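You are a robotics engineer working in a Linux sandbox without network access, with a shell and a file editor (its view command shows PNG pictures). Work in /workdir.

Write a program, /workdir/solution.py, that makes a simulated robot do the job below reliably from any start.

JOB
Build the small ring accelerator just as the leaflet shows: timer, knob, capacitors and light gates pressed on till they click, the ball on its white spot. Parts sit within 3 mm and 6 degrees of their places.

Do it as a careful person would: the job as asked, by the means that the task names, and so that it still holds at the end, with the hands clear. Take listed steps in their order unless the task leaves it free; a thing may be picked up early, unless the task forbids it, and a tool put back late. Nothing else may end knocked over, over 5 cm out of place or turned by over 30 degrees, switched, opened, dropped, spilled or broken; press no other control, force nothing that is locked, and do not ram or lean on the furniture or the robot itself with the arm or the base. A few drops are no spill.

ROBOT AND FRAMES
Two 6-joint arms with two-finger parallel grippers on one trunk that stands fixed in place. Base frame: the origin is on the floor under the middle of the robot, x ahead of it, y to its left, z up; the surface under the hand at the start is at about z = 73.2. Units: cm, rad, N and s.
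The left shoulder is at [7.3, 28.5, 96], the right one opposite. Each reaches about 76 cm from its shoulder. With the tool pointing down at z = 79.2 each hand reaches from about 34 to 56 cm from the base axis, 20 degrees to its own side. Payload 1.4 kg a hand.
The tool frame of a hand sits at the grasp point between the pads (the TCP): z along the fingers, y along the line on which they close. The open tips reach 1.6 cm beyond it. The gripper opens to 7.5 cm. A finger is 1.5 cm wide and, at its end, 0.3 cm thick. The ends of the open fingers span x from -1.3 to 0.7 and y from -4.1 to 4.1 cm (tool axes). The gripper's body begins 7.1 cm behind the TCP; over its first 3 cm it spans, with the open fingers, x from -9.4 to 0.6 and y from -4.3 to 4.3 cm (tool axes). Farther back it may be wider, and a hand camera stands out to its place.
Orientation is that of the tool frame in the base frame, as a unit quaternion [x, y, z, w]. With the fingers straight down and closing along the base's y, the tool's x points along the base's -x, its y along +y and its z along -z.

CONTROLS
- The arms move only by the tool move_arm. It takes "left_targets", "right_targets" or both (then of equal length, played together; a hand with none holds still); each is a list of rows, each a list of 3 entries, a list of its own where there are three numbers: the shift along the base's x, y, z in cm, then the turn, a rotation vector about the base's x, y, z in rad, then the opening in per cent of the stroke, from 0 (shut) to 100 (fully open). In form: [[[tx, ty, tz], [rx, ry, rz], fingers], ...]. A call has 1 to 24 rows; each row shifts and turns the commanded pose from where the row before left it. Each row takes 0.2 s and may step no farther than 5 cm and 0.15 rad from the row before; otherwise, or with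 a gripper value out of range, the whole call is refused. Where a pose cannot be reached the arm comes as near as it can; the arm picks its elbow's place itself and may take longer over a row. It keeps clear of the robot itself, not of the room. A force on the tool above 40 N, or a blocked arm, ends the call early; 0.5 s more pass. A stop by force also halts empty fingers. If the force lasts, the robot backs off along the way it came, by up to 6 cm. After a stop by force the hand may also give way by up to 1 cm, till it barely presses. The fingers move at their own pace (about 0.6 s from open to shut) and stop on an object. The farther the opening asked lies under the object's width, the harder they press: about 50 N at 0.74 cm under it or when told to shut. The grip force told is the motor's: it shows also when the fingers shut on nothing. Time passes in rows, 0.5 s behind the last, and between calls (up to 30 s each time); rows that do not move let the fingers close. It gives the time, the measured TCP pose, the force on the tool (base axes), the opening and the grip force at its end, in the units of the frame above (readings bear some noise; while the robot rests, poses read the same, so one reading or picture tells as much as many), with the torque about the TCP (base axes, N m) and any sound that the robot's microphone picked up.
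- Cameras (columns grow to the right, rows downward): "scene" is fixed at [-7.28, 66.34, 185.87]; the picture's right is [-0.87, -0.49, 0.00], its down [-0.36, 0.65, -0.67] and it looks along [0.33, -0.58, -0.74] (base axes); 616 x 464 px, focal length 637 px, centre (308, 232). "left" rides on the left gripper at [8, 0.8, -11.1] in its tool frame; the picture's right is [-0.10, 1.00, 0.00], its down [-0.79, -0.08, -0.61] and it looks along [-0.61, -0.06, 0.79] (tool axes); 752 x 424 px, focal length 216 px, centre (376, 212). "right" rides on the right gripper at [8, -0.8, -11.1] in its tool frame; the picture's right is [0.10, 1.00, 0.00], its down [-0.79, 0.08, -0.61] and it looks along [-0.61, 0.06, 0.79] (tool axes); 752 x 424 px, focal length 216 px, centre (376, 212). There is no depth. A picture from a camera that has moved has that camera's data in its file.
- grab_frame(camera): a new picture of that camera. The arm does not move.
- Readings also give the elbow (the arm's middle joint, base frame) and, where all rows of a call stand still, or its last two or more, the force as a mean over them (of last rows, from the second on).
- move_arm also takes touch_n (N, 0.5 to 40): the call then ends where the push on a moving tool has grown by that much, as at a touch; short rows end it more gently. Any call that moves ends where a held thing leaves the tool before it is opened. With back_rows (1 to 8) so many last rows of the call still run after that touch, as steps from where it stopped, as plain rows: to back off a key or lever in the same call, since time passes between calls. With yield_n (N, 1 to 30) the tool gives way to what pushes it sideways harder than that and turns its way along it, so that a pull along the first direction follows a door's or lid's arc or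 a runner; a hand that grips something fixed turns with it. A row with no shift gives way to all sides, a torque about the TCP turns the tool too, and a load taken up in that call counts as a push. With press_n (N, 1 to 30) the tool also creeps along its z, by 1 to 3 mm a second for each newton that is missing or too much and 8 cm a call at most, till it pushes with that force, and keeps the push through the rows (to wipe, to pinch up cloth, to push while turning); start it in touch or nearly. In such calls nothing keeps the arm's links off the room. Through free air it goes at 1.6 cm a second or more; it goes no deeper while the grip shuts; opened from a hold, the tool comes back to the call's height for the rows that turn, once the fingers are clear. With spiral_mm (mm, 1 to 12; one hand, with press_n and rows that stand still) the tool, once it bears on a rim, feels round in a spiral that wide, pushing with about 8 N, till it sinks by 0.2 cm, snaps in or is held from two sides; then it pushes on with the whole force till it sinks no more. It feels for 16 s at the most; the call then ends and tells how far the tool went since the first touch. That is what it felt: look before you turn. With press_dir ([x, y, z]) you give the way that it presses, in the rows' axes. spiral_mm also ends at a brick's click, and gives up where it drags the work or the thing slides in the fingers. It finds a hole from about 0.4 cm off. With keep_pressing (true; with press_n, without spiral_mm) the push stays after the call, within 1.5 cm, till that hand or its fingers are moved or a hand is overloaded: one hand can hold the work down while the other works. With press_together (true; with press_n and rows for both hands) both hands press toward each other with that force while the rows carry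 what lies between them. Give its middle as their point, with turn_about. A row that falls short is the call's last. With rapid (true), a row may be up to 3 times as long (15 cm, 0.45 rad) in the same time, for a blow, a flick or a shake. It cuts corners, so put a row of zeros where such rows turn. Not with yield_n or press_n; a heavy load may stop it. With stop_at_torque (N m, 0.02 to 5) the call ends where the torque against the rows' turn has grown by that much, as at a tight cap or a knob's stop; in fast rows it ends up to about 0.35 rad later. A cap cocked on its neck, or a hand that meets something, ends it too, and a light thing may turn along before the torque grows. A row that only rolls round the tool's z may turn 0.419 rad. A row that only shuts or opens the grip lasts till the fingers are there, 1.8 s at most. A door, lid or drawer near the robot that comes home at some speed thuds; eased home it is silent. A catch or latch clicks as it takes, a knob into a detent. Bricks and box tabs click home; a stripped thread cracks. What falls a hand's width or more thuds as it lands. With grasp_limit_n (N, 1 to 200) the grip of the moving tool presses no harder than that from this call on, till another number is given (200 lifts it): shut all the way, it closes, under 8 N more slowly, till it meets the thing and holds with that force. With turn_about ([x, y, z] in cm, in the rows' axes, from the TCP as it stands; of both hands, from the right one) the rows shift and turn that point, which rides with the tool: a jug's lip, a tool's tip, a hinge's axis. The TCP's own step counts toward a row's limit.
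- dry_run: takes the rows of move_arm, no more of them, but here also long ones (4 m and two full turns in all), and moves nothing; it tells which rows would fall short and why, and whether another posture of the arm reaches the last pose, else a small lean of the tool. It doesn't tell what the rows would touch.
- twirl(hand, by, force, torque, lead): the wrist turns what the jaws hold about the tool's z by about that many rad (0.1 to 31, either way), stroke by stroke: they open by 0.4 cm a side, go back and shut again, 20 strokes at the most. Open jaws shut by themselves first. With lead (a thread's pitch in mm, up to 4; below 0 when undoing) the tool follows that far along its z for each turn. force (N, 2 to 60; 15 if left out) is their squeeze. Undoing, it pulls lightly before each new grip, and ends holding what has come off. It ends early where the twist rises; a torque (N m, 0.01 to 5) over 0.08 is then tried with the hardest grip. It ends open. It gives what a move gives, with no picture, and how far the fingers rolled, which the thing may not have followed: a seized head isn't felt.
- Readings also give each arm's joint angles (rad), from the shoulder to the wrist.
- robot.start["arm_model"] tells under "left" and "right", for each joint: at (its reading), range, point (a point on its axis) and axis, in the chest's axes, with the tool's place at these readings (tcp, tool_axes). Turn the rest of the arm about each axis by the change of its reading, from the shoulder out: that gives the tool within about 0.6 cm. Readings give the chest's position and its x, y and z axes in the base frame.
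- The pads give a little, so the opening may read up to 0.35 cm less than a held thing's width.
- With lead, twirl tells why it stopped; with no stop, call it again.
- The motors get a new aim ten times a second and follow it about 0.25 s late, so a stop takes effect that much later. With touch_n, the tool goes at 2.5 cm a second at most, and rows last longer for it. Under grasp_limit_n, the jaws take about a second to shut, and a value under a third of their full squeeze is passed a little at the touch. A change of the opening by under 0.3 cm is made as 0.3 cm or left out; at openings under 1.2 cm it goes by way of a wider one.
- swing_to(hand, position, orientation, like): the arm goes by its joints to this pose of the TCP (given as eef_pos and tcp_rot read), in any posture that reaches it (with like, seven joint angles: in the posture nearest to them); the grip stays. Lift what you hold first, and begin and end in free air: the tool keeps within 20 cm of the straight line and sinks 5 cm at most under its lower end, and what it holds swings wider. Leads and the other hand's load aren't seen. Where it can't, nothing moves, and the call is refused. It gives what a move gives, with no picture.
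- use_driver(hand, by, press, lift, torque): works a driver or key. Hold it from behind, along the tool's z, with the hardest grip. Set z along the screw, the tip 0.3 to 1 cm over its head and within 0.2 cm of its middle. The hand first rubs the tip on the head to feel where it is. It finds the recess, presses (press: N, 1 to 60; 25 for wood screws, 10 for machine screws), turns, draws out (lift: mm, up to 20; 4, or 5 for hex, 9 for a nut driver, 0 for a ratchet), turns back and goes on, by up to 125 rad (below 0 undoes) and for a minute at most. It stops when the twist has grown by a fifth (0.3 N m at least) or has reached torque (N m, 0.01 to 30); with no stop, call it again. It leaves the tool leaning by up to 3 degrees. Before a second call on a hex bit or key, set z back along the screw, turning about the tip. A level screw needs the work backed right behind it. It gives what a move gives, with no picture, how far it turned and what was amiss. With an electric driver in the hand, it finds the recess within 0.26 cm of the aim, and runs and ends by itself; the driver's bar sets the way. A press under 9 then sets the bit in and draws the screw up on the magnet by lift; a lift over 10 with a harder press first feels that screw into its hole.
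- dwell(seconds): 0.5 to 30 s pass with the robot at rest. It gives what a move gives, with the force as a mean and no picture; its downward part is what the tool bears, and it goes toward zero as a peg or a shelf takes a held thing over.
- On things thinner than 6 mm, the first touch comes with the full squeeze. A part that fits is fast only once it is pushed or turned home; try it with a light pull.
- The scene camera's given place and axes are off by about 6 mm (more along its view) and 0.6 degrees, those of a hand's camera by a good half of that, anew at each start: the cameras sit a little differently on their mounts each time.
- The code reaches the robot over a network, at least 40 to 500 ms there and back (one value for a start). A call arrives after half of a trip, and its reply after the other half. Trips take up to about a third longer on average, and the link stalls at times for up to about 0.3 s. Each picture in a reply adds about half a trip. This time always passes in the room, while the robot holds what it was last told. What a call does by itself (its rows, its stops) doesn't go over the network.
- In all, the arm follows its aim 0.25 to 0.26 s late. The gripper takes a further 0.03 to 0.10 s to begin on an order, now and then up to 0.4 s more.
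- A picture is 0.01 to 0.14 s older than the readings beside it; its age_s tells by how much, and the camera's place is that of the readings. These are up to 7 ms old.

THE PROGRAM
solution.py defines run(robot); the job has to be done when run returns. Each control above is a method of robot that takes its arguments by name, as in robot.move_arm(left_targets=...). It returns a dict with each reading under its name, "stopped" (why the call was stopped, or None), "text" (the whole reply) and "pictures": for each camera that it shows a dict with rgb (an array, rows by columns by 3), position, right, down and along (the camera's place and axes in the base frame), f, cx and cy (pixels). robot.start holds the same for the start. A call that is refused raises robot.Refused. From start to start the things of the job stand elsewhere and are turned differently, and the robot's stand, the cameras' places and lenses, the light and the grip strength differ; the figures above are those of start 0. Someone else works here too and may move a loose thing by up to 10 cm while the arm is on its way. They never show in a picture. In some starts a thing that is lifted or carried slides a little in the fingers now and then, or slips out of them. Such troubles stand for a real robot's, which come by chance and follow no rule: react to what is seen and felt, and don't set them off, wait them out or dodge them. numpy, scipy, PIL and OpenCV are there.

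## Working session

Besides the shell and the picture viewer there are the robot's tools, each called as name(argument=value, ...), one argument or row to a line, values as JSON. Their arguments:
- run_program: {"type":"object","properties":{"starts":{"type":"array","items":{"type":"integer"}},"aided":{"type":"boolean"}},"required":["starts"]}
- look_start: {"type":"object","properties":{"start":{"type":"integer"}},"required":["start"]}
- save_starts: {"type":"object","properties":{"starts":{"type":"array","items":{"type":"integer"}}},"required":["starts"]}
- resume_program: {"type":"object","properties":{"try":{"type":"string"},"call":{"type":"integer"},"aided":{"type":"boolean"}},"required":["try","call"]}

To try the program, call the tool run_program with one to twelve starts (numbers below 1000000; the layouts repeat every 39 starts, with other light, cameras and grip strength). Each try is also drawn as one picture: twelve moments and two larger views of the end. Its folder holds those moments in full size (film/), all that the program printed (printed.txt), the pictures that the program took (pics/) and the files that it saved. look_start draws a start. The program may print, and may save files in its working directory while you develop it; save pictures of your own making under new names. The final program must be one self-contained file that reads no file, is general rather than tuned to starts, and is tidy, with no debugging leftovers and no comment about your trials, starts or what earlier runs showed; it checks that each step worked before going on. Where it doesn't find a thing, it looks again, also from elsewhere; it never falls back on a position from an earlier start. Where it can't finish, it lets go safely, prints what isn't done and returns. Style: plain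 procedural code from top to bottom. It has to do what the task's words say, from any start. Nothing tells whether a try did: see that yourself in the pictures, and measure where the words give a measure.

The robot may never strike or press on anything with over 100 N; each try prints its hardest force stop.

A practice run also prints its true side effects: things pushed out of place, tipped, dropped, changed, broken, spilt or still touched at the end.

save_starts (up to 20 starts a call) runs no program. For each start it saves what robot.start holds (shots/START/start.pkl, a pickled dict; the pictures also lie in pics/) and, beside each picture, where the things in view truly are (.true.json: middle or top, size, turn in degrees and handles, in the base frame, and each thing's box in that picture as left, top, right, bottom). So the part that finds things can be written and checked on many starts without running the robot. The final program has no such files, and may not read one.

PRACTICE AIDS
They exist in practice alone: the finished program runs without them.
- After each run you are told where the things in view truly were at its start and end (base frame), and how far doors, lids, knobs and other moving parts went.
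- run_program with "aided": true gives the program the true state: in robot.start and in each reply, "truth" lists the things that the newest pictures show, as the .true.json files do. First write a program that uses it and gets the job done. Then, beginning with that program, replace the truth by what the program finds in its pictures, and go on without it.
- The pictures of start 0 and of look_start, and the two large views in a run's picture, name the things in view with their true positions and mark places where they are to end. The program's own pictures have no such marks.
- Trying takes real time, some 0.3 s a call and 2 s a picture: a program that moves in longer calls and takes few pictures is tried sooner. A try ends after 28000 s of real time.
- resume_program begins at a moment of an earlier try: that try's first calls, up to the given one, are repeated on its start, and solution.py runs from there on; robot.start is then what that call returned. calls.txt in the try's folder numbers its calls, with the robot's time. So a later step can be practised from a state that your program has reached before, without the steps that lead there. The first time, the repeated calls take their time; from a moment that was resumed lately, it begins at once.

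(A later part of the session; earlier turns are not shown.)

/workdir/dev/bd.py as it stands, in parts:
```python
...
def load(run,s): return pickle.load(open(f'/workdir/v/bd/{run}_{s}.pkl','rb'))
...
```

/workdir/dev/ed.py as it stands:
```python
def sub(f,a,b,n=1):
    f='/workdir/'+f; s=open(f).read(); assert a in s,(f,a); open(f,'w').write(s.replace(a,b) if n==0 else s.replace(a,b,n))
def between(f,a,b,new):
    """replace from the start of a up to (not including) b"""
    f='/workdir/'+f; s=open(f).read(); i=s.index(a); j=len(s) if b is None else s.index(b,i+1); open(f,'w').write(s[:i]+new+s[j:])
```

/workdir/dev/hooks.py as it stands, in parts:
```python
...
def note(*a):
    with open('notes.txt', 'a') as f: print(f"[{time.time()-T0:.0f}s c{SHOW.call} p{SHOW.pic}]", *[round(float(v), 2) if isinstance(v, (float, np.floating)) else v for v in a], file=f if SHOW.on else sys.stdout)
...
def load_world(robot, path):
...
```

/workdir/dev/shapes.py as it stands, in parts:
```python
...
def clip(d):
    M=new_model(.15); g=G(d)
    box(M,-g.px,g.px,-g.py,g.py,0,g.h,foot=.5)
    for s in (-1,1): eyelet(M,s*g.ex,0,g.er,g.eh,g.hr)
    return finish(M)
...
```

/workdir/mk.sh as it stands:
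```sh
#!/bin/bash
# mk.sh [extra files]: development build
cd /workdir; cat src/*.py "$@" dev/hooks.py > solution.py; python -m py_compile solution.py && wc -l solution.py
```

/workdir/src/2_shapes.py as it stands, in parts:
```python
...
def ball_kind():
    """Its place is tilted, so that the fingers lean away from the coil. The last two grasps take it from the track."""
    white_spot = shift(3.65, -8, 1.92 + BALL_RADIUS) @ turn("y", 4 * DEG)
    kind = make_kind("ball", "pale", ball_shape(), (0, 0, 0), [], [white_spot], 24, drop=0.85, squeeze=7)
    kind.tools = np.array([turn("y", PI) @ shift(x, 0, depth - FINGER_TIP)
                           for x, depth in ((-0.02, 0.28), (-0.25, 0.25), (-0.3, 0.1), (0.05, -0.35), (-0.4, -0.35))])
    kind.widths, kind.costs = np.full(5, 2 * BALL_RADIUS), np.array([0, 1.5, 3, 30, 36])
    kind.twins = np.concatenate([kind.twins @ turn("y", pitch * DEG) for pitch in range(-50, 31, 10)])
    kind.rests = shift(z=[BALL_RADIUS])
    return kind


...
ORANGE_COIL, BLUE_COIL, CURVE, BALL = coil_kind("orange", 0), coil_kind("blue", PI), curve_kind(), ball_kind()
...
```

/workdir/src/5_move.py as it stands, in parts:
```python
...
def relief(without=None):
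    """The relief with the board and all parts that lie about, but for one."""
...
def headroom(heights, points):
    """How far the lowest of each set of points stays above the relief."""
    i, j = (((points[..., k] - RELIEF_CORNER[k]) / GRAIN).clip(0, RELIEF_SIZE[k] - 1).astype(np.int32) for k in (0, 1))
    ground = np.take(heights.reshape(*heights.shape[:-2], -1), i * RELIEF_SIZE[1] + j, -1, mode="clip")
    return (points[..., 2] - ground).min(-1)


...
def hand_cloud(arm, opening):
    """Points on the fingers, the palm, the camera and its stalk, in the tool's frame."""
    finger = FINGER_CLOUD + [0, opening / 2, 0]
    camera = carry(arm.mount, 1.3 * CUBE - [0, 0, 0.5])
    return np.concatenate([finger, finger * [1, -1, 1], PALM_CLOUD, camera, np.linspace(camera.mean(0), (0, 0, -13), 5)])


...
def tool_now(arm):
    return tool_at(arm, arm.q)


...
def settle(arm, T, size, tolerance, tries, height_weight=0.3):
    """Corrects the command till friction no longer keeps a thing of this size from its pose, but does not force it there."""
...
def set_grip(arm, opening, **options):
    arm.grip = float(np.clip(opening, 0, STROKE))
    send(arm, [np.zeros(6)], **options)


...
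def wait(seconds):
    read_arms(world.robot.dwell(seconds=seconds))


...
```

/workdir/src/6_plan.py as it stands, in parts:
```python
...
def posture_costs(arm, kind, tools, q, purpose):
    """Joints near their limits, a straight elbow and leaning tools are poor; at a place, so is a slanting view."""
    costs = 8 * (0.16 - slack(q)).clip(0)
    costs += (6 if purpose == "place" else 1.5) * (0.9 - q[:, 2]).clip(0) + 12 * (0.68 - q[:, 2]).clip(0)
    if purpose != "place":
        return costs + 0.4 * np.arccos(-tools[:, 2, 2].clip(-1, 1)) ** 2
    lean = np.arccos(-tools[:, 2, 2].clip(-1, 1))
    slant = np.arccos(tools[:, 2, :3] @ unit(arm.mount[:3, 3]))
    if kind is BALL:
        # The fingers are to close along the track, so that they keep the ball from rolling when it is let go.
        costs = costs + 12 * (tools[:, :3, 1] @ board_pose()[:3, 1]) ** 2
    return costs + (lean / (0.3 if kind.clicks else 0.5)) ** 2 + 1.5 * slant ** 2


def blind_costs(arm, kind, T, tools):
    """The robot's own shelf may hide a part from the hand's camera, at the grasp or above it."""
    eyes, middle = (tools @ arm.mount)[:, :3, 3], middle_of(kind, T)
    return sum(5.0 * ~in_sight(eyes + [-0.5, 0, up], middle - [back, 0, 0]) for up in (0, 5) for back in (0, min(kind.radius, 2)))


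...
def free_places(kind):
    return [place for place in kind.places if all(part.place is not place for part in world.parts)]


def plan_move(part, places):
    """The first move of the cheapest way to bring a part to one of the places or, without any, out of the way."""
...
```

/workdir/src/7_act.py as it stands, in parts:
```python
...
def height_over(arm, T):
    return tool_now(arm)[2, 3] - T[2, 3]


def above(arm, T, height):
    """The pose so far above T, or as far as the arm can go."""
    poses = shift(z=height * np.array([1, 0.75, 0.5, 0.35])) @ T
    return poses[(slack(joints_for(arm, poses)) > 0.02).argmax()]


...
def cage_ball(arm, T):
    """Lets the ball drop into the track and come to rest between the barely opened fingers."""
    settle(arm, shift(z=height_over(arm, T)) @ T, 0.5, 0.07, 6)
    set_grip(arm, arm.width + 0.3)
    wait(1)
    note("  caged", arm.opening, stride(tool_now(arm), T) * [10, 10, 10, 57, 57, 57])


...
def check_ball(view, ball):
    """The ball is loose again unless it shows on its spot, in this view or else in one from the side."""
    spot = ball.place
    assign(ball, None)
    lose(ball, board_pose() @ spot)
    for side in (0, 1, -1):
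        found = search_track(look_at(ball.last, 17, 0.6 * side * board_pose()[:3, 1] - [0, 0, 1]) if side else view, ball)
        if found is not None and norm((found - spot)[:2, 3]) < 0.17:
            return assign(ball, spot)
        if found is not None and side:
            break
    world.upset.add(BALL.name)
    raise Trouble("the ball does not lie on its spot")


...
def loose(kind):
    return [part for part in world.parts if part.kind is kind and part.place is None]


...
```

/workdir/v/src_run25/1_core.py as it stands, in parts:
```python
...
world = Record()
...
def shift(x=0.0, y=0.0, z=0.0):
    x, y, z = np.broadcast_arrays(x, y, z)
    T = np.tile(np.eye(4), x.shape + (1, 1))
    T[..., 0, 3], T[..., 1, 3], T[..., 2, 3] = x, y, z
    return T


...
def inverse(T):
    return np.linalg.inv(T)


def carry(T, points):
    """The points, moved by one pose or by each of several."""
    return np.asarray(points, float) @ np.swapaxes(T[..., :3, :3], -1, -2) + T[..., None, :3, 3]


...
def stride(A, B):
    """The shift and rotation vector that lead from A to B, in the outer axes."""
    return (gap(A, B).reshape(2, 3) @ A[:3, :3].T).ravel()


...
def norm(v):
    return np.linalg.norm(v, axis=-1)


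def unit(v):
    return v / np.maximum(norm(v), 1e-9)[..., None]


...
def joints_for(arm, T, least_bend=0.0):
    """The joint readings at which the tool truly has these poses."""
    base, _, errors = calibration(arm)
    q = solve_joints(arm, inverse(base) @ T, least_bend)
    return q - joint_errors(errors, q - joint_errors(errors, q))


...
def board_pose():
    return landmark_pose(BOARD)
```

```bash
cd /workdir; cat > dev/e1.py <<'E'
from ed import *
between('src/6_plan.py','''    lean = np.arccos(-tools[:, 2, 2].clip(-1, 1))
    slant''','def blind_costs','''    slant = np.arccos(tools[:, 2, :3] @ unit(arm.mount[:3, 3]))
    if kind is BALL:
        # The fingers are to close along the track, so that they keep the ball from rolling when it is let go.
        # Its distance from the camera is known only roughly, which does no harm in a view from straight above.
        return costs + 12 * (tools[:, :3, 1] @ board_pose()[:3, 1]) ** 2 + 20 * slant ** 2
    return costs + (lean / (0.3 if kind.clicks else 0.5)) ** 2 + 1.5 * slant ** 2


''')
sub('src/6_plan.py','''    if purpose != "place":
        return costs + 0.4 * np.arccos(-tools[:, 2, 2].clip(-1, 1)) ** 2
''','''    lean = np.arccos(-tools[:, 2, 2].clip(-1, 1))
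    if purpose != "place":
        return costs + 0.4 * lean ** 2
''')
sub('src/2_shapes.py','shift(3.65, -8, 1.92','shift(3.62, -8, 1.92')
sub('src/7_act.py','norm((found - spot)[:2, 3]) < 0.17','norm((found - spot)[:2, 3]) < 0.21')
E
cd dev; python e1.py; cd ..; ./mk.sh dev/t_b.py; cd dev; cat > bp.py <<'E'
from x1 import *
S.note=lambda *a:None
def ball_states(runs):
  for run in runs:
    for d in sorted(glob.glob(f'/workdir/runs/{run:03d}_start*')):
        for f in sorted(glob.glob(d+'/cp/*.pkl')):
            w=pickle.load(open(f,'rb'))
            if all(p['place'] is not None for p in w['parts'] if p['kind'] not in ('ball','green disc','disc')):
                S.load_world(None,w); b=loose(BALL)
                if b and b[0].pose is not None: yield d.split('/')[-1],b[0]
                break
if __name__=='__main__':
  for name,b in ball_states((20,22)):
    m=plan_move(b,free_places(BALL))
    if m is None: print(name,'none'); continue
    T=m.end@m.twin@m.grasp; Tb=inverse(board_pose())@T
    print(name,'yaw %.0f'%(world.state[44]*57.3),m.arm.name,m.place is not None,m.index[1],'cost %.1f'%m.cost,'z',Tb[:3,2],'y',Tb[:3,1],'slant %.0f'%(np.arccos(T[2,:3]@unit(m.arm.mount[:3,3]))*57.3),'room %.2f'%headroom(relief(b),carry(T,hand_cloud(m.arm,2.0))),joints_for(m.arm,T))
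E
python bp.py | sed 's/  */ /g'
```

```text
2775 solution.py
020_start130 yaw -90 right True 0 cost 5.2 z [-0.15 -0.33 -0.93] y [-0.96 0.26 0.07] slant 16 room 0.18 [0.11 0.59 2.03 0.83 1.41 0.34]
020_start131 yaw -90 right True 2 cost 8.8 z [-0.07 -0.17 -0.98] y [-1. 0. 0.07] slant 27 room 0.28 [-0.05 0.5 2.08 0.73 1.5 -0.05]
020_start133 yaw 0 right True 0 cost 7.3 z [-0.11 0.17 -0.98] y [ 0.96 0.26 -0.07] slant 25 room 0.29 [0.43 1.14 0.87 1.13 1.34 1.73]
020_start171 yaw -90 right True 0 cost 5.4 z [-0.15 -0.33 -0.93] y [-0.96 0.26 0.07] slant 17 room 0.20 [0.08 0.94 1.36 1.19 1.4 0.33]
020_start175 yaw -91 right True 0 cost 5.3 z [-0.15 -0.33 -0.93] y [-0.96 0.26 0.07] slant 16 room 0.18 [-0.24 0.57 2.09 0.86 1.48 -0. ]
020_start78 yaw -93 right True 2 cost 8.9 z [-0.24 -0.3 -0.93] y [-0.86 0.5 0.06] slant 15 room 0.23 [-0.38 0.79 1.68 1.07 1.45 0.18]
020_start80 yaw 180 right True 2 cost 8.9 z [-0.24 0.3 -0.93] y [ 0.86 0.5 -0.06] slant 14 room 0.23 [ 0.88 0.9 1.44 0.96 1.94 -1.13]
020_start83 yaw -91 right True 0 cost 5.6 z [-0.15 -0.33 -0.93] y [-0.96 0.26 0.07] slant 15 room 0.18 [0.07 0.9 1.44 1.13 1.36 0.25]
020_start84 yaw -94 right True 0 cost 5.3 z [-0.15 -0.33 -0.93] y [-0.96 0.26 0.07] slant 16 room 0.18 [0.45 0.65 1.92 0.83 1.25 0.73]
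020_start85 yaw -94 right True 0 cost 5.3 z [-0.15 -0.33 -0.93] y [-0.96 0.26 0.07] slant 17 room 0.18 [-0.04 0.76 1.73 1.03 1.39 0.31]
020_start88 yaw -92 right True 0 cost 5.5 z [-0.15 -0.33 -0.93] y [-0.96 0.26 0.07] slant 17 room 0.18 [-0.04 0.61 2.01 0.9 1.42 0.3 ]
022_start118 yaw -94 right True 0 cost 5.4 z [-0.15 -0.33 -0.93] y [-0.96 0.26 0.07] slant 17 room 0.18 [0.13 0.47 2.24 0.66 1.38 0.48]
022_start161 yaw -90 right True 2 cost 8.9 z [-0.24 -0.3 -0.93] y [-0.86 0.5 0.06] slant 15 room 0.23 [0. 0.87 1.5 1.07 1.3 0.44]
022_start20 yaw 97 right True 1 cost 9.8 z [-0.11 0.17 -0.98] y [ 0.96 0.26 -0.07] slant 25 room 0.28 [ 0.21 0.93 1.32 1.1 1.64 -0.15]
022_start21 yaw -91 right True 2 cost 9.5 z [-0.24 -0.3 -0.93] y [-0.86 0.5 0.06] slant 17 room 0.23 [-0.38 0.73 1.78 1.02 1.48 0.12]
022_start210 yaw -90 right True 0 cost 5.3 z [-0.15 -0.33 -0.93] y [-0.96 0.26 0.07] slant 17 room 0.18 [0.08 0.94 1.36 1.19 1.4 0.32]
022_start22 yaw -98 right True 0 cost 5.3 z [-0.15 -0.33 -0.93] y [-0.96 0.26 0.07] slant 16 room 0.18 [-0.27 0.81 1.63 1.06 1.48 0.05]
022_start23 yaw -87 right True 0 cost 6.0 z [-0.15 -0.33 -0.93] y [-0.96 0.26 0.07] slant 17 room 0.18 [0.26 0.86 1.52 1.11 1.4 0.41]
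022_start24 yaw -1 right True 0 cost 5.2 z [-0.15 -0.33 -0.93] y [-0.96 0.26 0.07] slant 16 room 0.18 [ 0.23 0.75 1.72 0.85 1.81 -1.1 ]
022_start25 yaw -90 right True 0 cost 5.3 z [-0.15 -0.33 -0.93] y [-0.96 0.26 0.07] slant 16 room 0.18 [-0.38 0.65 1.92 0.91 1.52 -0.1 ]
022_start26 yaw -91 right True 0 cost 5.4 z [-0.15 -0.33 -0.93] y [-0.96 0.26 0.07] slant 17 room 0.18 [-0.05 0.85 1.54 1.04 1.41 0.16]
022_start27 yaw -96 right True 0 cost 5.2 z [-0.15 -0.33 -0.93] y [-0.96 0.26 0.07] slant 16 room 0.18 [-0.28 0.51 2.18 0.78 1.48 0.07]
022_start28 yaw -92 right True 0 cost 5.5 z [-0.15 -0.33 -0.93] y [-0.96 0.26 0.07] slant 17 room 0.18 [0.3 0.51 2.17 0.73 1.3 0.56]
```

run_program(
  starts=[98,30,33,2,36,24,29,35],
  aided=true,
)

```text
start 98: the program ran to its end; ended at 418 s after 369 calls; force stops 0; side effects: none; picture: runs/028_start98/film.png
truly, at the start (base frame, cm): ring board middle [34.6, -29.0, 74.7], turned 97.0 degrees; track curve middle [22.5, -0.3, 74.5], turned 10.0 degrees; track curve middle [31.4, 1.1, 74.5], turned -3.0 degrees; track curve middle [39.0, 1.8, 74.5], turned 2.0 degrees; track curve middle [49.7, 3.9, 74.5], turned 3.0 degrees; orange coil stage middle [38.9, -58.9, 75.6], turned -82.0 degrees; blue coil stage middle [22.7, -56.0, 75.6], turned -70.0 degrees; lock clip middle [20.7, 14.6, 74.9], turned 143.0 degrees; lock clip middle [47.7, 17.5, 74.9], turned -104.0 degrees; lock clip middle [35.9, 14.5, 74.9], turned 149.0 degrees; lock clip middle [30.1, 15.9, 74.9], turned -50.0 degrees; lock clip middle [58.3, 7.7, 74.7], turned -49.0 degrees; lock clip middle [53.4, 21.3, 74.8], turned 162.0 degrees; running ball middle [45.4, -76.4, 73.9], turned -148.0 degrees; light gate middle [36.2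, -77.6, 73.9], turned -131.0 degrees; light gate middle [54.6, -65.9, 73.9], turned 84.0 degrees
truly, at the end (base frame, cm): ring board middle [34.6, -29.0, 74.7], turned 97.0 degrees; track curve middle [22.5, -0.3, 74.5], turned 10.0 degrees; track curve middle [31.4, 1.1, 74.5], turned -3.0 degrees; track curve middle [39.0, 1.8, 74.5], turned 2.0 degrees; track curve middle [49.7, 3.9, 74.5], turned 3.0 degrees; orange coil stage middle [43.2, -28.1, 76.7], turned 97.0 degrees; blue coil stage middle [22.7, -56.0, 75.6], turned -70.0 degrees; lock clip middle [20.7, 14.6, 74.9], turned 143.0 degrees; lock clip middle [47.7, 17.5, 74.9], turned -104.0 degrees; lock clip middle [35.9, 14.5, 74.9], turned 149.0 degrees; lock clip middle [30.1, 15.9, 74.9], turned -50.0 degrees; lock clip middle [58.3, 7.7, 74.7], turned -49.0 degrees; lock clip middle [53.4, 21.3, 74.8], turned 162.0 degrees; running ball middle [20.0, -80.7, 73.7], turned 54.0 degrees; light gate middle [36.2, -77.6, 73.9], turned -131.0 degrees; light gate middle [54.6, -65.9, 73.9], turned 84.0 degrees

start 30: the program ran to its end; ended at 717 s after 509 calls; force stops 0; side effects: sr ball on the floor; picture: runs/028_start30/film.png
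truly, at the start (base frame, cm): ring board middle [44.9, 0.5, 74.7], turned -92.0 degrees; track curve middle [32.1, 28.9, 74.5], turned 18.0 degrees; track curve middle [41.3, 30.5, 74.5], turned -2.0 degrees; track curve middle [51.0, 32.4, 74.5], turned 10.0 degrees; track curve middle [63.5, 30.2, 74.5], turned 29.0 degrees; orange coil stage middle [49.1, -31.7, 75.6], turned 1.0 degrees; blue coil stage middle [37.0, -37.1, 75.6], turned 169.0 degrees; lock clip middle [37.2, 42.6, 74.9], turned -107.0 degrees; lock clip middle [31.6, 44.0, 74.9], turned -46.0 degrees; lock clip middle [49.3, 48.5, 74.9], turned -157.0 degrees; lock clip middle [55.0, 48.5, 74.9], turned -135.0 degrees; lock clip middle [31.5, 50.4, 74.9], turned 40.0 degrees; lock clip middle [61.1, 47.0, 74.9], turned 163.0 degrees; light gate middle [44.9, -25.2, 73.9], turned -9.0 degrees; light gate middle [64.0, -9.9, 73.9], turned 28.0 degrees; film capacitor middle [48.7, -49.7, 74.3], turned -90.0 degrees
truly, at the end (base frame, cm): ring board middle [44.9, 0.5, 74.7], turned -92.0 degrees; track curve middle [32.1, 28.9, 74.5], turned 18.0 degrees; track curve middle [41.3, 30.5, 74.5], turned -2.0 degrees; track curve middle [51.0, 32.4, 74.5], turned 10.0 degrees; track curve middle [63.5, 30.2, 74.5], turned 29.0 degrees; orange coil stage middle [36.3, 0.9, 76.7], turned -92.0 degrees; blue coil stage middle [37.0, -37.1, 75.6], turned 169.0 degrees; lock clip middle [37.2, 42.6, 74.9], turned -107.0 degrees; lock clip middle [31.6, 44.0, 74.9], turned -46.0 degrees; lock clip middle [49.3, 48.5, 74.9], turned -157.0 degrees; lock clip middle [55.0, 48.5, 74.9], turned -135.0 degrees; lock clip middle [61.1, 47.0, 74.9], turned 163.0 degrees; running ball middle [-46.3,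 77.7, 0.7], turned -130.0 degrees; light gate middle [44.9, -25.2, 73.9], turned -9.0 degrees; light gate middle [64.0, -9.9, 73.9], turned 28.0 degrees; film capacitor middle [48.7, -49.7, 74.3], turned -90.0 degrees

start 33: the program ran to its end; ended at 404 s after 353 calls; force stops 0; side effects: none; picture: runs/028_start33/film.png
truly, at the start (base frame, cm): ring board middle [37.1, -29.6, 74.7], turned 87.0 degrees; track curve middle [42.7, 17.7, 74.5], turned 2.0 degrees; track curve middle [30.4, 1.2, 74.5], turned -15.0 degrees; track curve middle [43.9, -1.7, 74.5], turned -14.0 degrees; track curve middle [53.2, 2.4, 74.5], turned -3.0 degrees; orange coil stage middle [26.9, -56.8, 75.6], turned -101.0 degrees; blue coil stage middle [36.7, -68.7, 75.6], turned 22.0 degrees; lock clip middle [29.3, 12.5, 74.9], turned 156.0 degrees; lock clip middle [35.2, 19.4, 74.9], turned -23.0 degrees; lock clip middle [54.2, 20.9, 74.8], turned 176.0 degrees; lock clip middle [22.5, 6.4, 74.9], turned -102.0 degrees; lock clip middle [60.1, 17.8, 74.9], turned 3.0 degrees; lock clip middle [61.0, 2.0, 74.8], turned 109.0 degrees; light gate middle [56.6, -49.0, 73.9], turned -134.0 degrees; light gate middle [51.0, -58.1, 73.9], turned -140.0 degrees; film capacitor middle [43.4, -77.4, 74.3], turned -111.0 degrees
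truly, at the end (base frame, cm): ring board middle [37.1, -29.6, 74.7], turned 87.0 degrees; track curve middle [42.7, 17.7, 74.5], turned 2.0 degrees; track curve middle [30.4, 1.2, 74.5], turned -15.0 degrees; track curve middle [43.9, -1.7, 74.5], turned -14.0 degrees; track curve middle [53.2, 2.4, 74.5], turned -3.0 degrees; orange coil stage middle [45.8, -30.0, 76.7], turned 86.0 degrees; blue coil stage middle [36.7, -68.7, 75.6], turned 22.0 degrees; lock clip middle [29.3, 12.5, 74.9], turned 156.0 degrees; lock clip middle [35.2, 19.4, 74.9], turned -23.0 degrees; lock clip middle [54.2, 20.9, 74.8], turned 176.0 degrees; lock clip middle [22.5, 6.4, 74.9], turned -102.0 degrees; lock clip middle [60.1, 17.8, 74.9], turned 3.0 degrees; lock clip middle [61.0, 2.0, 74.8], turned 109.0 degrees; running ball middle [63.5, -29.3, 73.7], turned -166.0 degrees; light gate middle [56.6, -49.0, 73.9], turned -134.0 degrees; light gate middle [51.0, -58.1, 73.9], turned -140.0 degrees

start 2: the program ran to its end; ended at 676 s after 530 calls; force stops 0; side effects: none; picture: runs/028_start2/film.png
truly, at the start (base frame, cm): ring board middle [41.9, -13.5, 74.7], turned 179.0 degrees; track curve middle [28.1, 10.1, 74.5], turned -172.0 degrees; track curve middle [37.4, 12.5, 74.5], turned 2.0 degrees; track curve middle [45.3, 15.3, 74.5], turned 1.0 degrees; track curve middle [52.9, 14.1, 74.5], turned 2.0 degrees; orange coil stage middle [35.8, -44.8, 75.6], turned -103.0 degrees; blue coil stage middle [52.3, -33.0, 75.6], turned -155.0 degrees; lock clip middle [23.9, 22.9, 74.9], turned -100.0 degrees; lock clip middle [61.6, 29.4, 74.8], turned 53.0 degrees; lock clip middle [63.2, 8.5, 74.7], turned 102.0 degrees; lock clip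 middle [46.8, 29.5, 74.9], turned 148.0 degrees; lock clip middle [35.2, 28.0, 74.9], turned 11.0 degrees; lock clip middle [26.9, 30.4, 74.9], turned 174.0 degrees; running ball middle [62.0, -59.2, 73.7], turned 102.0 degrees; light gate middle [29.2, -33.1, 73.9], turned -68.0 degrees; light gate middle [31.5, -63.4, 73.9], turned 72.0 degrees
truly, at the end (base frame, cm): ring board middle [41.8, -13.6, 74.7], turned 179.0 degrees; track curve middle [28.1, 10.1, 74.5], turned -172.0 degrees; track curve middle [37.3, 12.6, 74.5], turned 1.0 degrees; track curve middle [46.9, 13.1, 74.5], turned 3.0 degrees; track curve middle [52.9, 14.1, 74.5], turned 2.0 degrees; orange coil stage middle [42.0, -4.9, 76.7], turned 179.0 degrees; blue coil stage middle [52.3, -33.0, 75.6], turned -155.0 degrees; lock clip middle [23.9, 22.9, 74.9], turned -100.0 degrees; lock clip middle [61.6, 29.4, 74.8], turned 53.0 degrees; lock clip middle [63.2, 8.5, 74.7], turned 102.0 degrees; lock clip middle [35.2, 28.0, 74.9], turned 11.0 degrees; lock clip middle [26.9, 30.4, 74.9], turned 174.0 degrees; running ball middle [38.4, -5.5, 76.9], turned -142.0 degrees; light gate middle [29.2, -33.1, 73.9], turned -68.0 degrees; light gate middle [31.5, -63.4, 73.9], turned 72.0 degrees; film capacitor middle [39.3, -58.1, 74.3], turned 70.0 degrees

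start 36: the program ran to its end; ended at 443 s after 390 calls; force stops 0; side effects: none; picture: runs/028_start36/film.png
truly, at the start (base frame, cm): ring board middle [37.3, -19.6, 74.7], turned -86.0 degrees; track curve middle [20.7, 9.2, 74.5], turned 5.0 degrees; track curve middle [29.7, 12.5, 74.5], turned -6.0 degrees; track curve middle [39.2, 13.1, 74.5], turned 6.0 degrees; track curve middle [52.9, 13.3, 74.5], turned -47.0 degrees; orange coil stage middle [23.7, -49.9, 75.6], turned -77.0 degrees; blue coil stage middle [46.7, -47.8, 75.6], turned -93.0 degrees; lock clip middle [30.9, 31.9, 74.7], turned 20.0 degrees; lock clip middle [19.4, -10.6, 74.9], turned 38.0 degrees; lock clip middle [21.0, 24.0, 74.9], turned -67.0 degrees; lock clip middle [26.6, 24.2, 74.9], turned -67.0 degrees; lock clip middle [55.2, 28.9, 74.9], turned 34.0 degrees; lock clip middle [36.4, 33.8, 74.7], turned -84.0 degrees; running ball middle [57.2, -49.8, 73.7], turned -175.0 degrees; light gate middle [55.9, -56.1, 73.9], turned 2.0 degrees; light gate middle [41.1, -62.4, 73.9], turned 99.0 degrees
truly, at the end (base frame, cm): ring board middle [37.3, -19.5, 74.7], turned -86.0 degrees; track curve middle [20.7, 9.2, 74.5], turned 5.0 degrees; track curve middle [29.7, 12.5, 74.5], turned -6.0 degrees; track curve middle [39.2, 13.1, 74.5], turned 6.0 degrees; track curve middle [52.9, 13.3, 74.5], turned -47.0 degrees; orange coil stage middle [28.7, -20.1, 76.7], turned -86.0 degrees; blue coil stage middle [46.7, -47.8, 75.6], turned -93.0 degrees; lock clip middle [30.9, 31.9, 74.7], turned 20.0 degrees; lock clip middle [19.4, -10.6, 74.9], turned 38.0 degrees; lock clip middle [21.0, 24.0, 74.9], turned -67.0 degrees; lock clip middle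 [26.6, 24.2, 74.9], turned -67.0 degrees; lock clip middle [55.2, 28.9, 74.9], turned 34.0 degrees; lock clip middle [36.4, 33.8, 74.7], turned -84.0 degrees; light gate middle [55.9, -56.1, 73.9], turned 2.0 degrees; light gate middle [41.1, -62.4, 73.9], turned 99.0 degrees; film capacitor middle [37.7, -55.0, 74.3], turned 50.0 degrees

start 24: the program ran to its end; ended at 410 s after 383 calls; force stops 0; side effects: none; picture: runs/028_start24/film.png
truly, at the start (base frame, cm): ring board middle [37.1, -23.0, 74.7], turned 0.0 degrees; track curve middle [21.0, 3.8, 74.5], turned -2.0 degrees; track curve middle [29.3, 7.5, 74.5], turned 3.0 degrees; track curve middle [38.1, -0.4, 74.5], turned 11.0 degrees; track curve middle [51.1, 26.7, 74.5], turned 2.0 degrees; orange coil stage middle [42.3, -56.8, 75.6], turned -108.0 degrees; blue coil stage middle [22.0, -55.2, 75.6], turned -99.0 degrees; lock clip middle [28.1, -5.1, 74.9], turned 68.0 degrees; lock clip middle [32.1, 18.9, 74.9], turned -91.0 degrees; lock clip middle [49.5, -4.9, 74.9], turned 62.0 degrees; lock clip middle [40.7, 23.2, 74.9], turned -42.0 degrees; lock clip middle [46.6, 5.6, 74.9], turned -105.0 degrees; lock clip middle [43.1, 11.7, 74.9], turned -83.0 degrees; running ball middle [28.6, -57.4, 73.9], turned -67.0 degrees; light gate middle [39.3, -45.7, 73.9], turned 74.0 degrees; light gate middle [39.8, -74.2, 74.0], turned -90.0 degrees
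truly, at the end (base frame, cm): ring board middle [37.1, -23.0, 74.7], turned 0.0 degrees; track curve middle [21.0, 3.8, 74.5], turned -2.0 degrees; track curve middle [29.3, 7.5, 74.5], turned 3.0 degrees; track curve middle [38.1, -0.4, 74.5], turned 11.0 degrees; track curve middle [51.1, 26.7, 74.5], turned 2.0 degrees; orange coil stage middle [37.1, -31.6, 76.7], turned 0.0 degrees; blue coil stage middle [22.0, -55.2, 75.6], turned -99.0 degrees; lock clip middle [28.1, -5.1, 74.9], turned 68.0 degrees; lock clip middle [32.1, 18.9, 74.9], turned -91.0 degrees; lock clip middle [49.5, -4.9, 74.9], turned 62.0 degrees; lock clip middle [40.7, 23.2, 74.9], turned -42.0 degrees; lock clip middle [46.6, 5.6, 74.9], turned -105.0 degrees; lock clip middle [43.1, 11.7, 74.9], turned -83.0 degrees; running ball middle [15.6, -54.9, 73.7], turned -21.0 degrees; light gate middle [39.3, -45.7, 73.9], turned 74.0 degrees; light gate middle [39.8, -74.2, 74.0], turned -90.0 degrees

start 29: the program ran to its end; ended at 466 s after 344 calls; force stops 0; side effects: none; picture: runs/028_start29/film.png
truly, at the start (base frame, cm): ring board middle [36.2, -13.8, 74.7], turned 7.0 degrees; track curve middle [20.3, 11.6, 74.5], turned 5.0 degrees; track curve middle [31.3, 10.5, 74.5], turned -2.0 degrees; track curve middle [41.5, 10.9, 74.5], turned -6.0 degrees; track curve middle [53.1, 11.5, 74.5], turned 179.0 degrees; orange coil stage middle [32.2, -59.2, 75.6], turned -84.0 degrees; blue coil stage middle [23.2, -35.9, 75.6], turned -9.0 degrees; lock clip middle [46.6, 22.1, 74.9], turned -25.0 degrees; lock clip middle [27.5, 22.7, 74.9], turned -24.0 degrees; lock clip middle [21.0, 29.8, 74.9], turned -124.0 degrees; lock clip middle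 [20.6, 23.3, 74.9], turned -91.0 degrees; lock clip middle [38.7, 28.9, 74.9], turned 96.0 degrees; lock clip middle [36.6, 21.5, 74.9], turned -3.0 degrees; running ball middle [50.7, -49.7, 73.9], turned 160.0 degrees; light gate middle [39.4, -54.6, 73.9], turned -49.0 degrees; light gate middle [56.2, -64.1, 73.8], turned 0.0 degrees
truly, at the end (base frame, cm): ring board middle [36.2, -13.8, 74.7], turned 7.0 degrees; track curve middle [20.3, 11.6, 74.5], turned 5.0 degrees; track curve middle [31.3, 10.5, 74.5], turned -2.0 degrees; track curve middle [41.5, 10.9, 74.5], turned -6.0 degrees; track curve middle [53.1, 11.5, 74.5], turned 179.0 degrees; orange coil stage middle [37.1, -22.4, 76.7], turned 7.0 degrees; blue coil stage middle [23.2, -35.9, 75.6], turned -9.0 degrees; lock clip middle [46.6, 22.1, 74.9], turned -25.0 degrees; lock clip middle [27.5, 22.7, 74.9], turned -24.0 degrees; lock clip middle [21.0, 29.8, 74.9], turned -124.0 degrees; lock clip middle [20.6, 23.3, 74.9], turned -91.0 degrees; lock clip middle [38.7, 28.9, 74.9], turned 96.0 degrees; lock clip middle [36.6, 21.5, 74.9], turned -3.0 degrees; running ball middle [57.8, -44.6, 73.7], turned -174.0 degrees; light gate middle [39.4, -54.6, 73.9], turned -49.0 degrees; light gate middle [56.2, -64.1, 73.8], turned 0.0 degrees

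start 35: the program ran to its end; ended at 444 s after 376 calls; force stops 0; side effects: none; picture: runs/028_start35/film.png
truly, at the start (base frame, cm): ring board middle [40.5, -17.7, 74.7], turned -88.0 degrees; track curve middle [22.5, 11.7, 74.5], turned -174.0 degrees; track curve middle [30.8, 14.0, 74.5], turned 4.0 degrees; track curve middle [40.0, 10.9, 74.5], turned 6.0 degrees; track curve middle [48.1, 16.0, 74.5], turned -2.0 degrees; orange coil stage middle [27.6, -62.1, 75.6], turned -126.0 degrees; blue coil stage middle [29.2, -48.0, 75.6], turned 35.0 degrees; lock clip middle [33.1, 32.9, 74.7], turned -58.0 degrees; lock clip middle [22.2, 30.3, 74.8], turned -78.0 degrees; lock clip middle [54.3, 11.7, 74.9], turned 63.0 degrees; lock clip middle [45.7, 31.7, 74.8], turned 67.0 degrees; lock clip middle [58.9, 30.3, 74.7], turned -57.0 degrees; lock clip middle [38.4, 22.8, 74.9], turned 45.0 degrees; running ball middle [19.5, -59.6, 73.9], turned 121.0 degrees; light gate middle [38.4, -67.7, 73.9], turned -107.0 degrees; light gate middle [58.0, -48.6, 73.7], turned -58.0 degrees
truly, at the end (base frame, cm): ring board middle [40.5, -17.7, 74.7], turned -88.0 degrees; track curve middle [22.5, 11.7, 74.5], turned -174.0 degrees; track curve middle [30.8, 14.0, 74.5], turned 4.0 degrees; track curve middle [40.0, 10.9, 74.5], turned 6.0 degrees; track curve middle [48.1, 16.0, 74.5], turned -2.0 degrees; orange coil stage middle [31.8, -18.0, 76.7], turned -88.0 degrees; blue coil stage middle [29.2, -48.0, 75.6], turned 35.0 degrees; lock clip middle [33.1, 32.9, 74.7], turned -58.0 degrees; lock clip middle [22.2, 30.3, 74.8], turned -78.0 degrees; lock clip middle [54.3, 11.7, 74.9], turned 63.0 degrees; lock clip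 middle [45.7, 31.7, 74.8], turned 67.0 degrees; lock clip middle [58.9, 30.3, 74.7], turned -57.0 degrees; lock clip middle [38.4, 22.8, 74.9], turned 45.0 degrees; running ball middle [56.2, -64.6, 73.7], turned -111.0 degrees; light gate middle [38.4, -67.7, 73.9], turned -107.0 degrees; light gate middle [58.0, -48.6, 73.7], turned -58.0 degrees
```

```bash
cd /workdir; for s in 98 30 33 2 36 24 29 35; do echo "== $s"; grep -a "MOVE\|TROUBLE\|SLID\|caged\|in track" runs/028_start$s/notes.txt | grep -av "orange\|MOVE awkward" | sed -E 's/\[([0-9]*)s c[0-9]* /[/; s/ +/ /g' | awk '/MOVE ball/{f=1} f' | awk '/caged/{c=$5 " " $6 " " $7; getline; print "   ", $0, "| caged", c; next} /TROUBLE/{print substr($0,1,150)}' ; done
```

```text
== 98
    [p33] in track (0.58, 0.83, array([ 3.52, -8.07, 2.63])) | caged 0.02 0.12 -10.09
    [p42] in track (0.57, 0.87, array([ 3.53, -8.03, 2.62])) | caged 0.23 -8.05 0.37
[p44] TROUBLE the arm has not arrived: stopped in row 18 (right hand): the held thing left the tool; the commanded pose is now the measured one [[15.5
    [p50] in track (0.58, 0.68, array([ 3.78, -7.96, 2.62])) | caged 0.44 -1.05 -4.27
    [p61] in track (0.57, 0.94, array([ 3.36, -8.01, 2.62])) | caged 0.44 0.01 -9.27
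== 30
[p34] TROUBLE the fingers have not shut on the part
    [p40] in track (0.51, 0.83, array([ 3.6 , -8.01, 2.62])) | caged 0.54 -0.73 -7.61
    [p49] in track (0.54, 0.87, array([ 3.59, -7.98, 2.62])) | caged -0.7 0.2 -11.37
    [p58] in track (0.56, 0.81, array([ 3.6 , -7.98, 2.62])) | caged 0.57 -6.66 -0.01
[p60] TROUBLE the arm has not arrived: stopped in row 10 (left hand): the held thing left the tool; the commanded pose is now the measured one [[57.8,
[p64] TROUBLE the fingers have not shut on the part
[p65] TROUBLE the grasp does not suit the part as it lies
[p68] TROUBLE the fingers have not shut on the part
[p70] TROUBLE no grasp suits the part
    [p77] in track (0.56, 0.9, array([ 3.59, -8. , 2.62])) | caged 0.34 -9.85 -0.23
[p79] TROUBLE the arm has not arrived: stopped in row 7 (left hand): the held thing left the tool; the commanded pose is now the measured one [[0.8, 2
== 33
    [p33] in track (0.54, 0.88, array([ 3.61, -8.02, 2.62])) | caged 1.3 -6.31 -0.15
    [p42] in track (0.52, 0.83, array([ 3.63, -8.03, 2.62])) | caged 0.13 -0.26 -7.71
    [p51] in track (0.52, 0.84, array([ 3.69, -8.03, 2.62])) | caged 0.16 -9.44 0.23
    [p60] in track (0.55, 0.88, array([ 3.67, -8.01, 2.62])) | caged 0.11 -8.43 0.01
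== 2
    [p38] in track (0.63, 0.87, array([ 3.64, -7.99, 2.62])) | caged -0.96 -0.01 -12.63
    [p47] in track (0.57, 0.69, array([ 4.03, -7.97, 2.62])) | caged 0.58 0.84 -12.22
    [p58] in track (0.58, 0.86, array([ 3.68, -7.99, 2.62])) | caged 0.29 -4.85 -0.12
[p67] TROUBLE the arm has not arrived: stopped in row 18 (left hand): the held thing left the tool; the commanded pose is now the measured one
[p81] TROUBLE the part does not show between the fingers
    [p89] in track (0.51, 0.88, array([ 3.36, -8.01, 2.62])) | caged 0.38 0.1 -6.92
== 36
    [p37] in track (0.5, 0.68, array([ 3.35, -8.02, 2.62])) | caged 0.83 -0.22 -8.56
[p43] TROUBLE the grasp does not suit the part as it lies
    [p50] in track (0.56, 0.79, array([ 3.56, -8. , 2.62])) | caged 0.11 0.44 -11.69
    [p60] in track (0.6, 0.78, array([ 3.79, -7.93, 2.63])) | caged 0.08 -0.69 -6.07
    [p70] in track (0.54, 0.79, array([ 3.79, -7.94, 2.63])) | caged 0.7 -0.76 -5.27
== 24
    [p33] in track (0.53, 0.94, array([ 3.71, -8.02, 2.62])) | caged 0.61 -1.09 -8.5
    [p42] in track (0.57, 1.0, array([ 3.65, -7.99, 2.62])) | caged 0.37 0.51 -5.84
[p50] TROUBLE the part does not show between the fingers
    [p55] in track (0.57, 1.06, array([ 3.64, -7.98, 2.62])) | caged -0.74 1. -11.1
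    [p64] in track (0.56, 1.01, array([ 3.67, -7.98, 2.62])) | caged -0.43 -7.99 -0.37
== 29
    [p33] in track (0.65, 0.97, array([ 3.64, -8.01, 2.62])) | caged -0.68 -8.59 -0.76
    [p42] in track (0.63, 1.0, array([ 3.62, -8.01, 2.62])) | caged 0.29 -0.39 -3.96
[p44] TROUBLE the arm has not arrived: stopped in row 9 (right hand): the held thing left the tool; the commanded pose is now the measured one [[58.6,
    [p50] in track (0.63, 0.95, array([ 3.63, -7.98, 2.62])) | caged 0.06 -6.92 -0.
    [p59] in track (0.64, 0.9, array([ 3.64, -8.02, 2.62])) | caged 0.99 0.3 -7.99
== 35
    [p33] in track (0.5, 0.71, array([ 3.37, -8. , 2.62])) | caged 0.63 -0.28 -7.24
    [p44] in track (0.56, 0.8, array([ 3.63, -7.96, 2.62])) | caged -0.23 -8.77 -0.28
    [p54] in track (0.53, 0.82, array([ 3.55, -7.98, 2.62])) | caged 0.36 0.54 -6.49
    [p65] in track (0.56, 0.82, array([ 3.59, -7.97, 2.62])) | caged -0.69 -0.19 -10.55
```

```bash
cd /workdir; cat > dev/e1.py <<'E'
from ed import *
between('src/7_act.py','def cage_ball','def assign','''def cage_ball(arm, T):
    """Lets the ball drop into the track between the barely opened fingers, which then nudge it to the middle."""
    settle(arm, shift(z=height_over(arm, T)) @ T, 0.5, 0.07, 6)
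    for play in (0.3, -0.04, 0.3):
        set_grip(arm, arm.width + play)
        wait(0.8)
        note("  nudged", arm.opening, world.reply[arm.name + "_finger_force"])
    note("  caged", arm.opening, stride(tool_now(arm), T) * [10, 10, 10, 57, 57, 57])


''')
E
cd dev; python e1.py; cd ..; ./mk.sh dev/t_b.py; nproc; free -g | head -2
```

```text
2777 solution.py
2
               total        used        free      shared  buff/cache   available
Mem:               3           0           3           0           0           3
```

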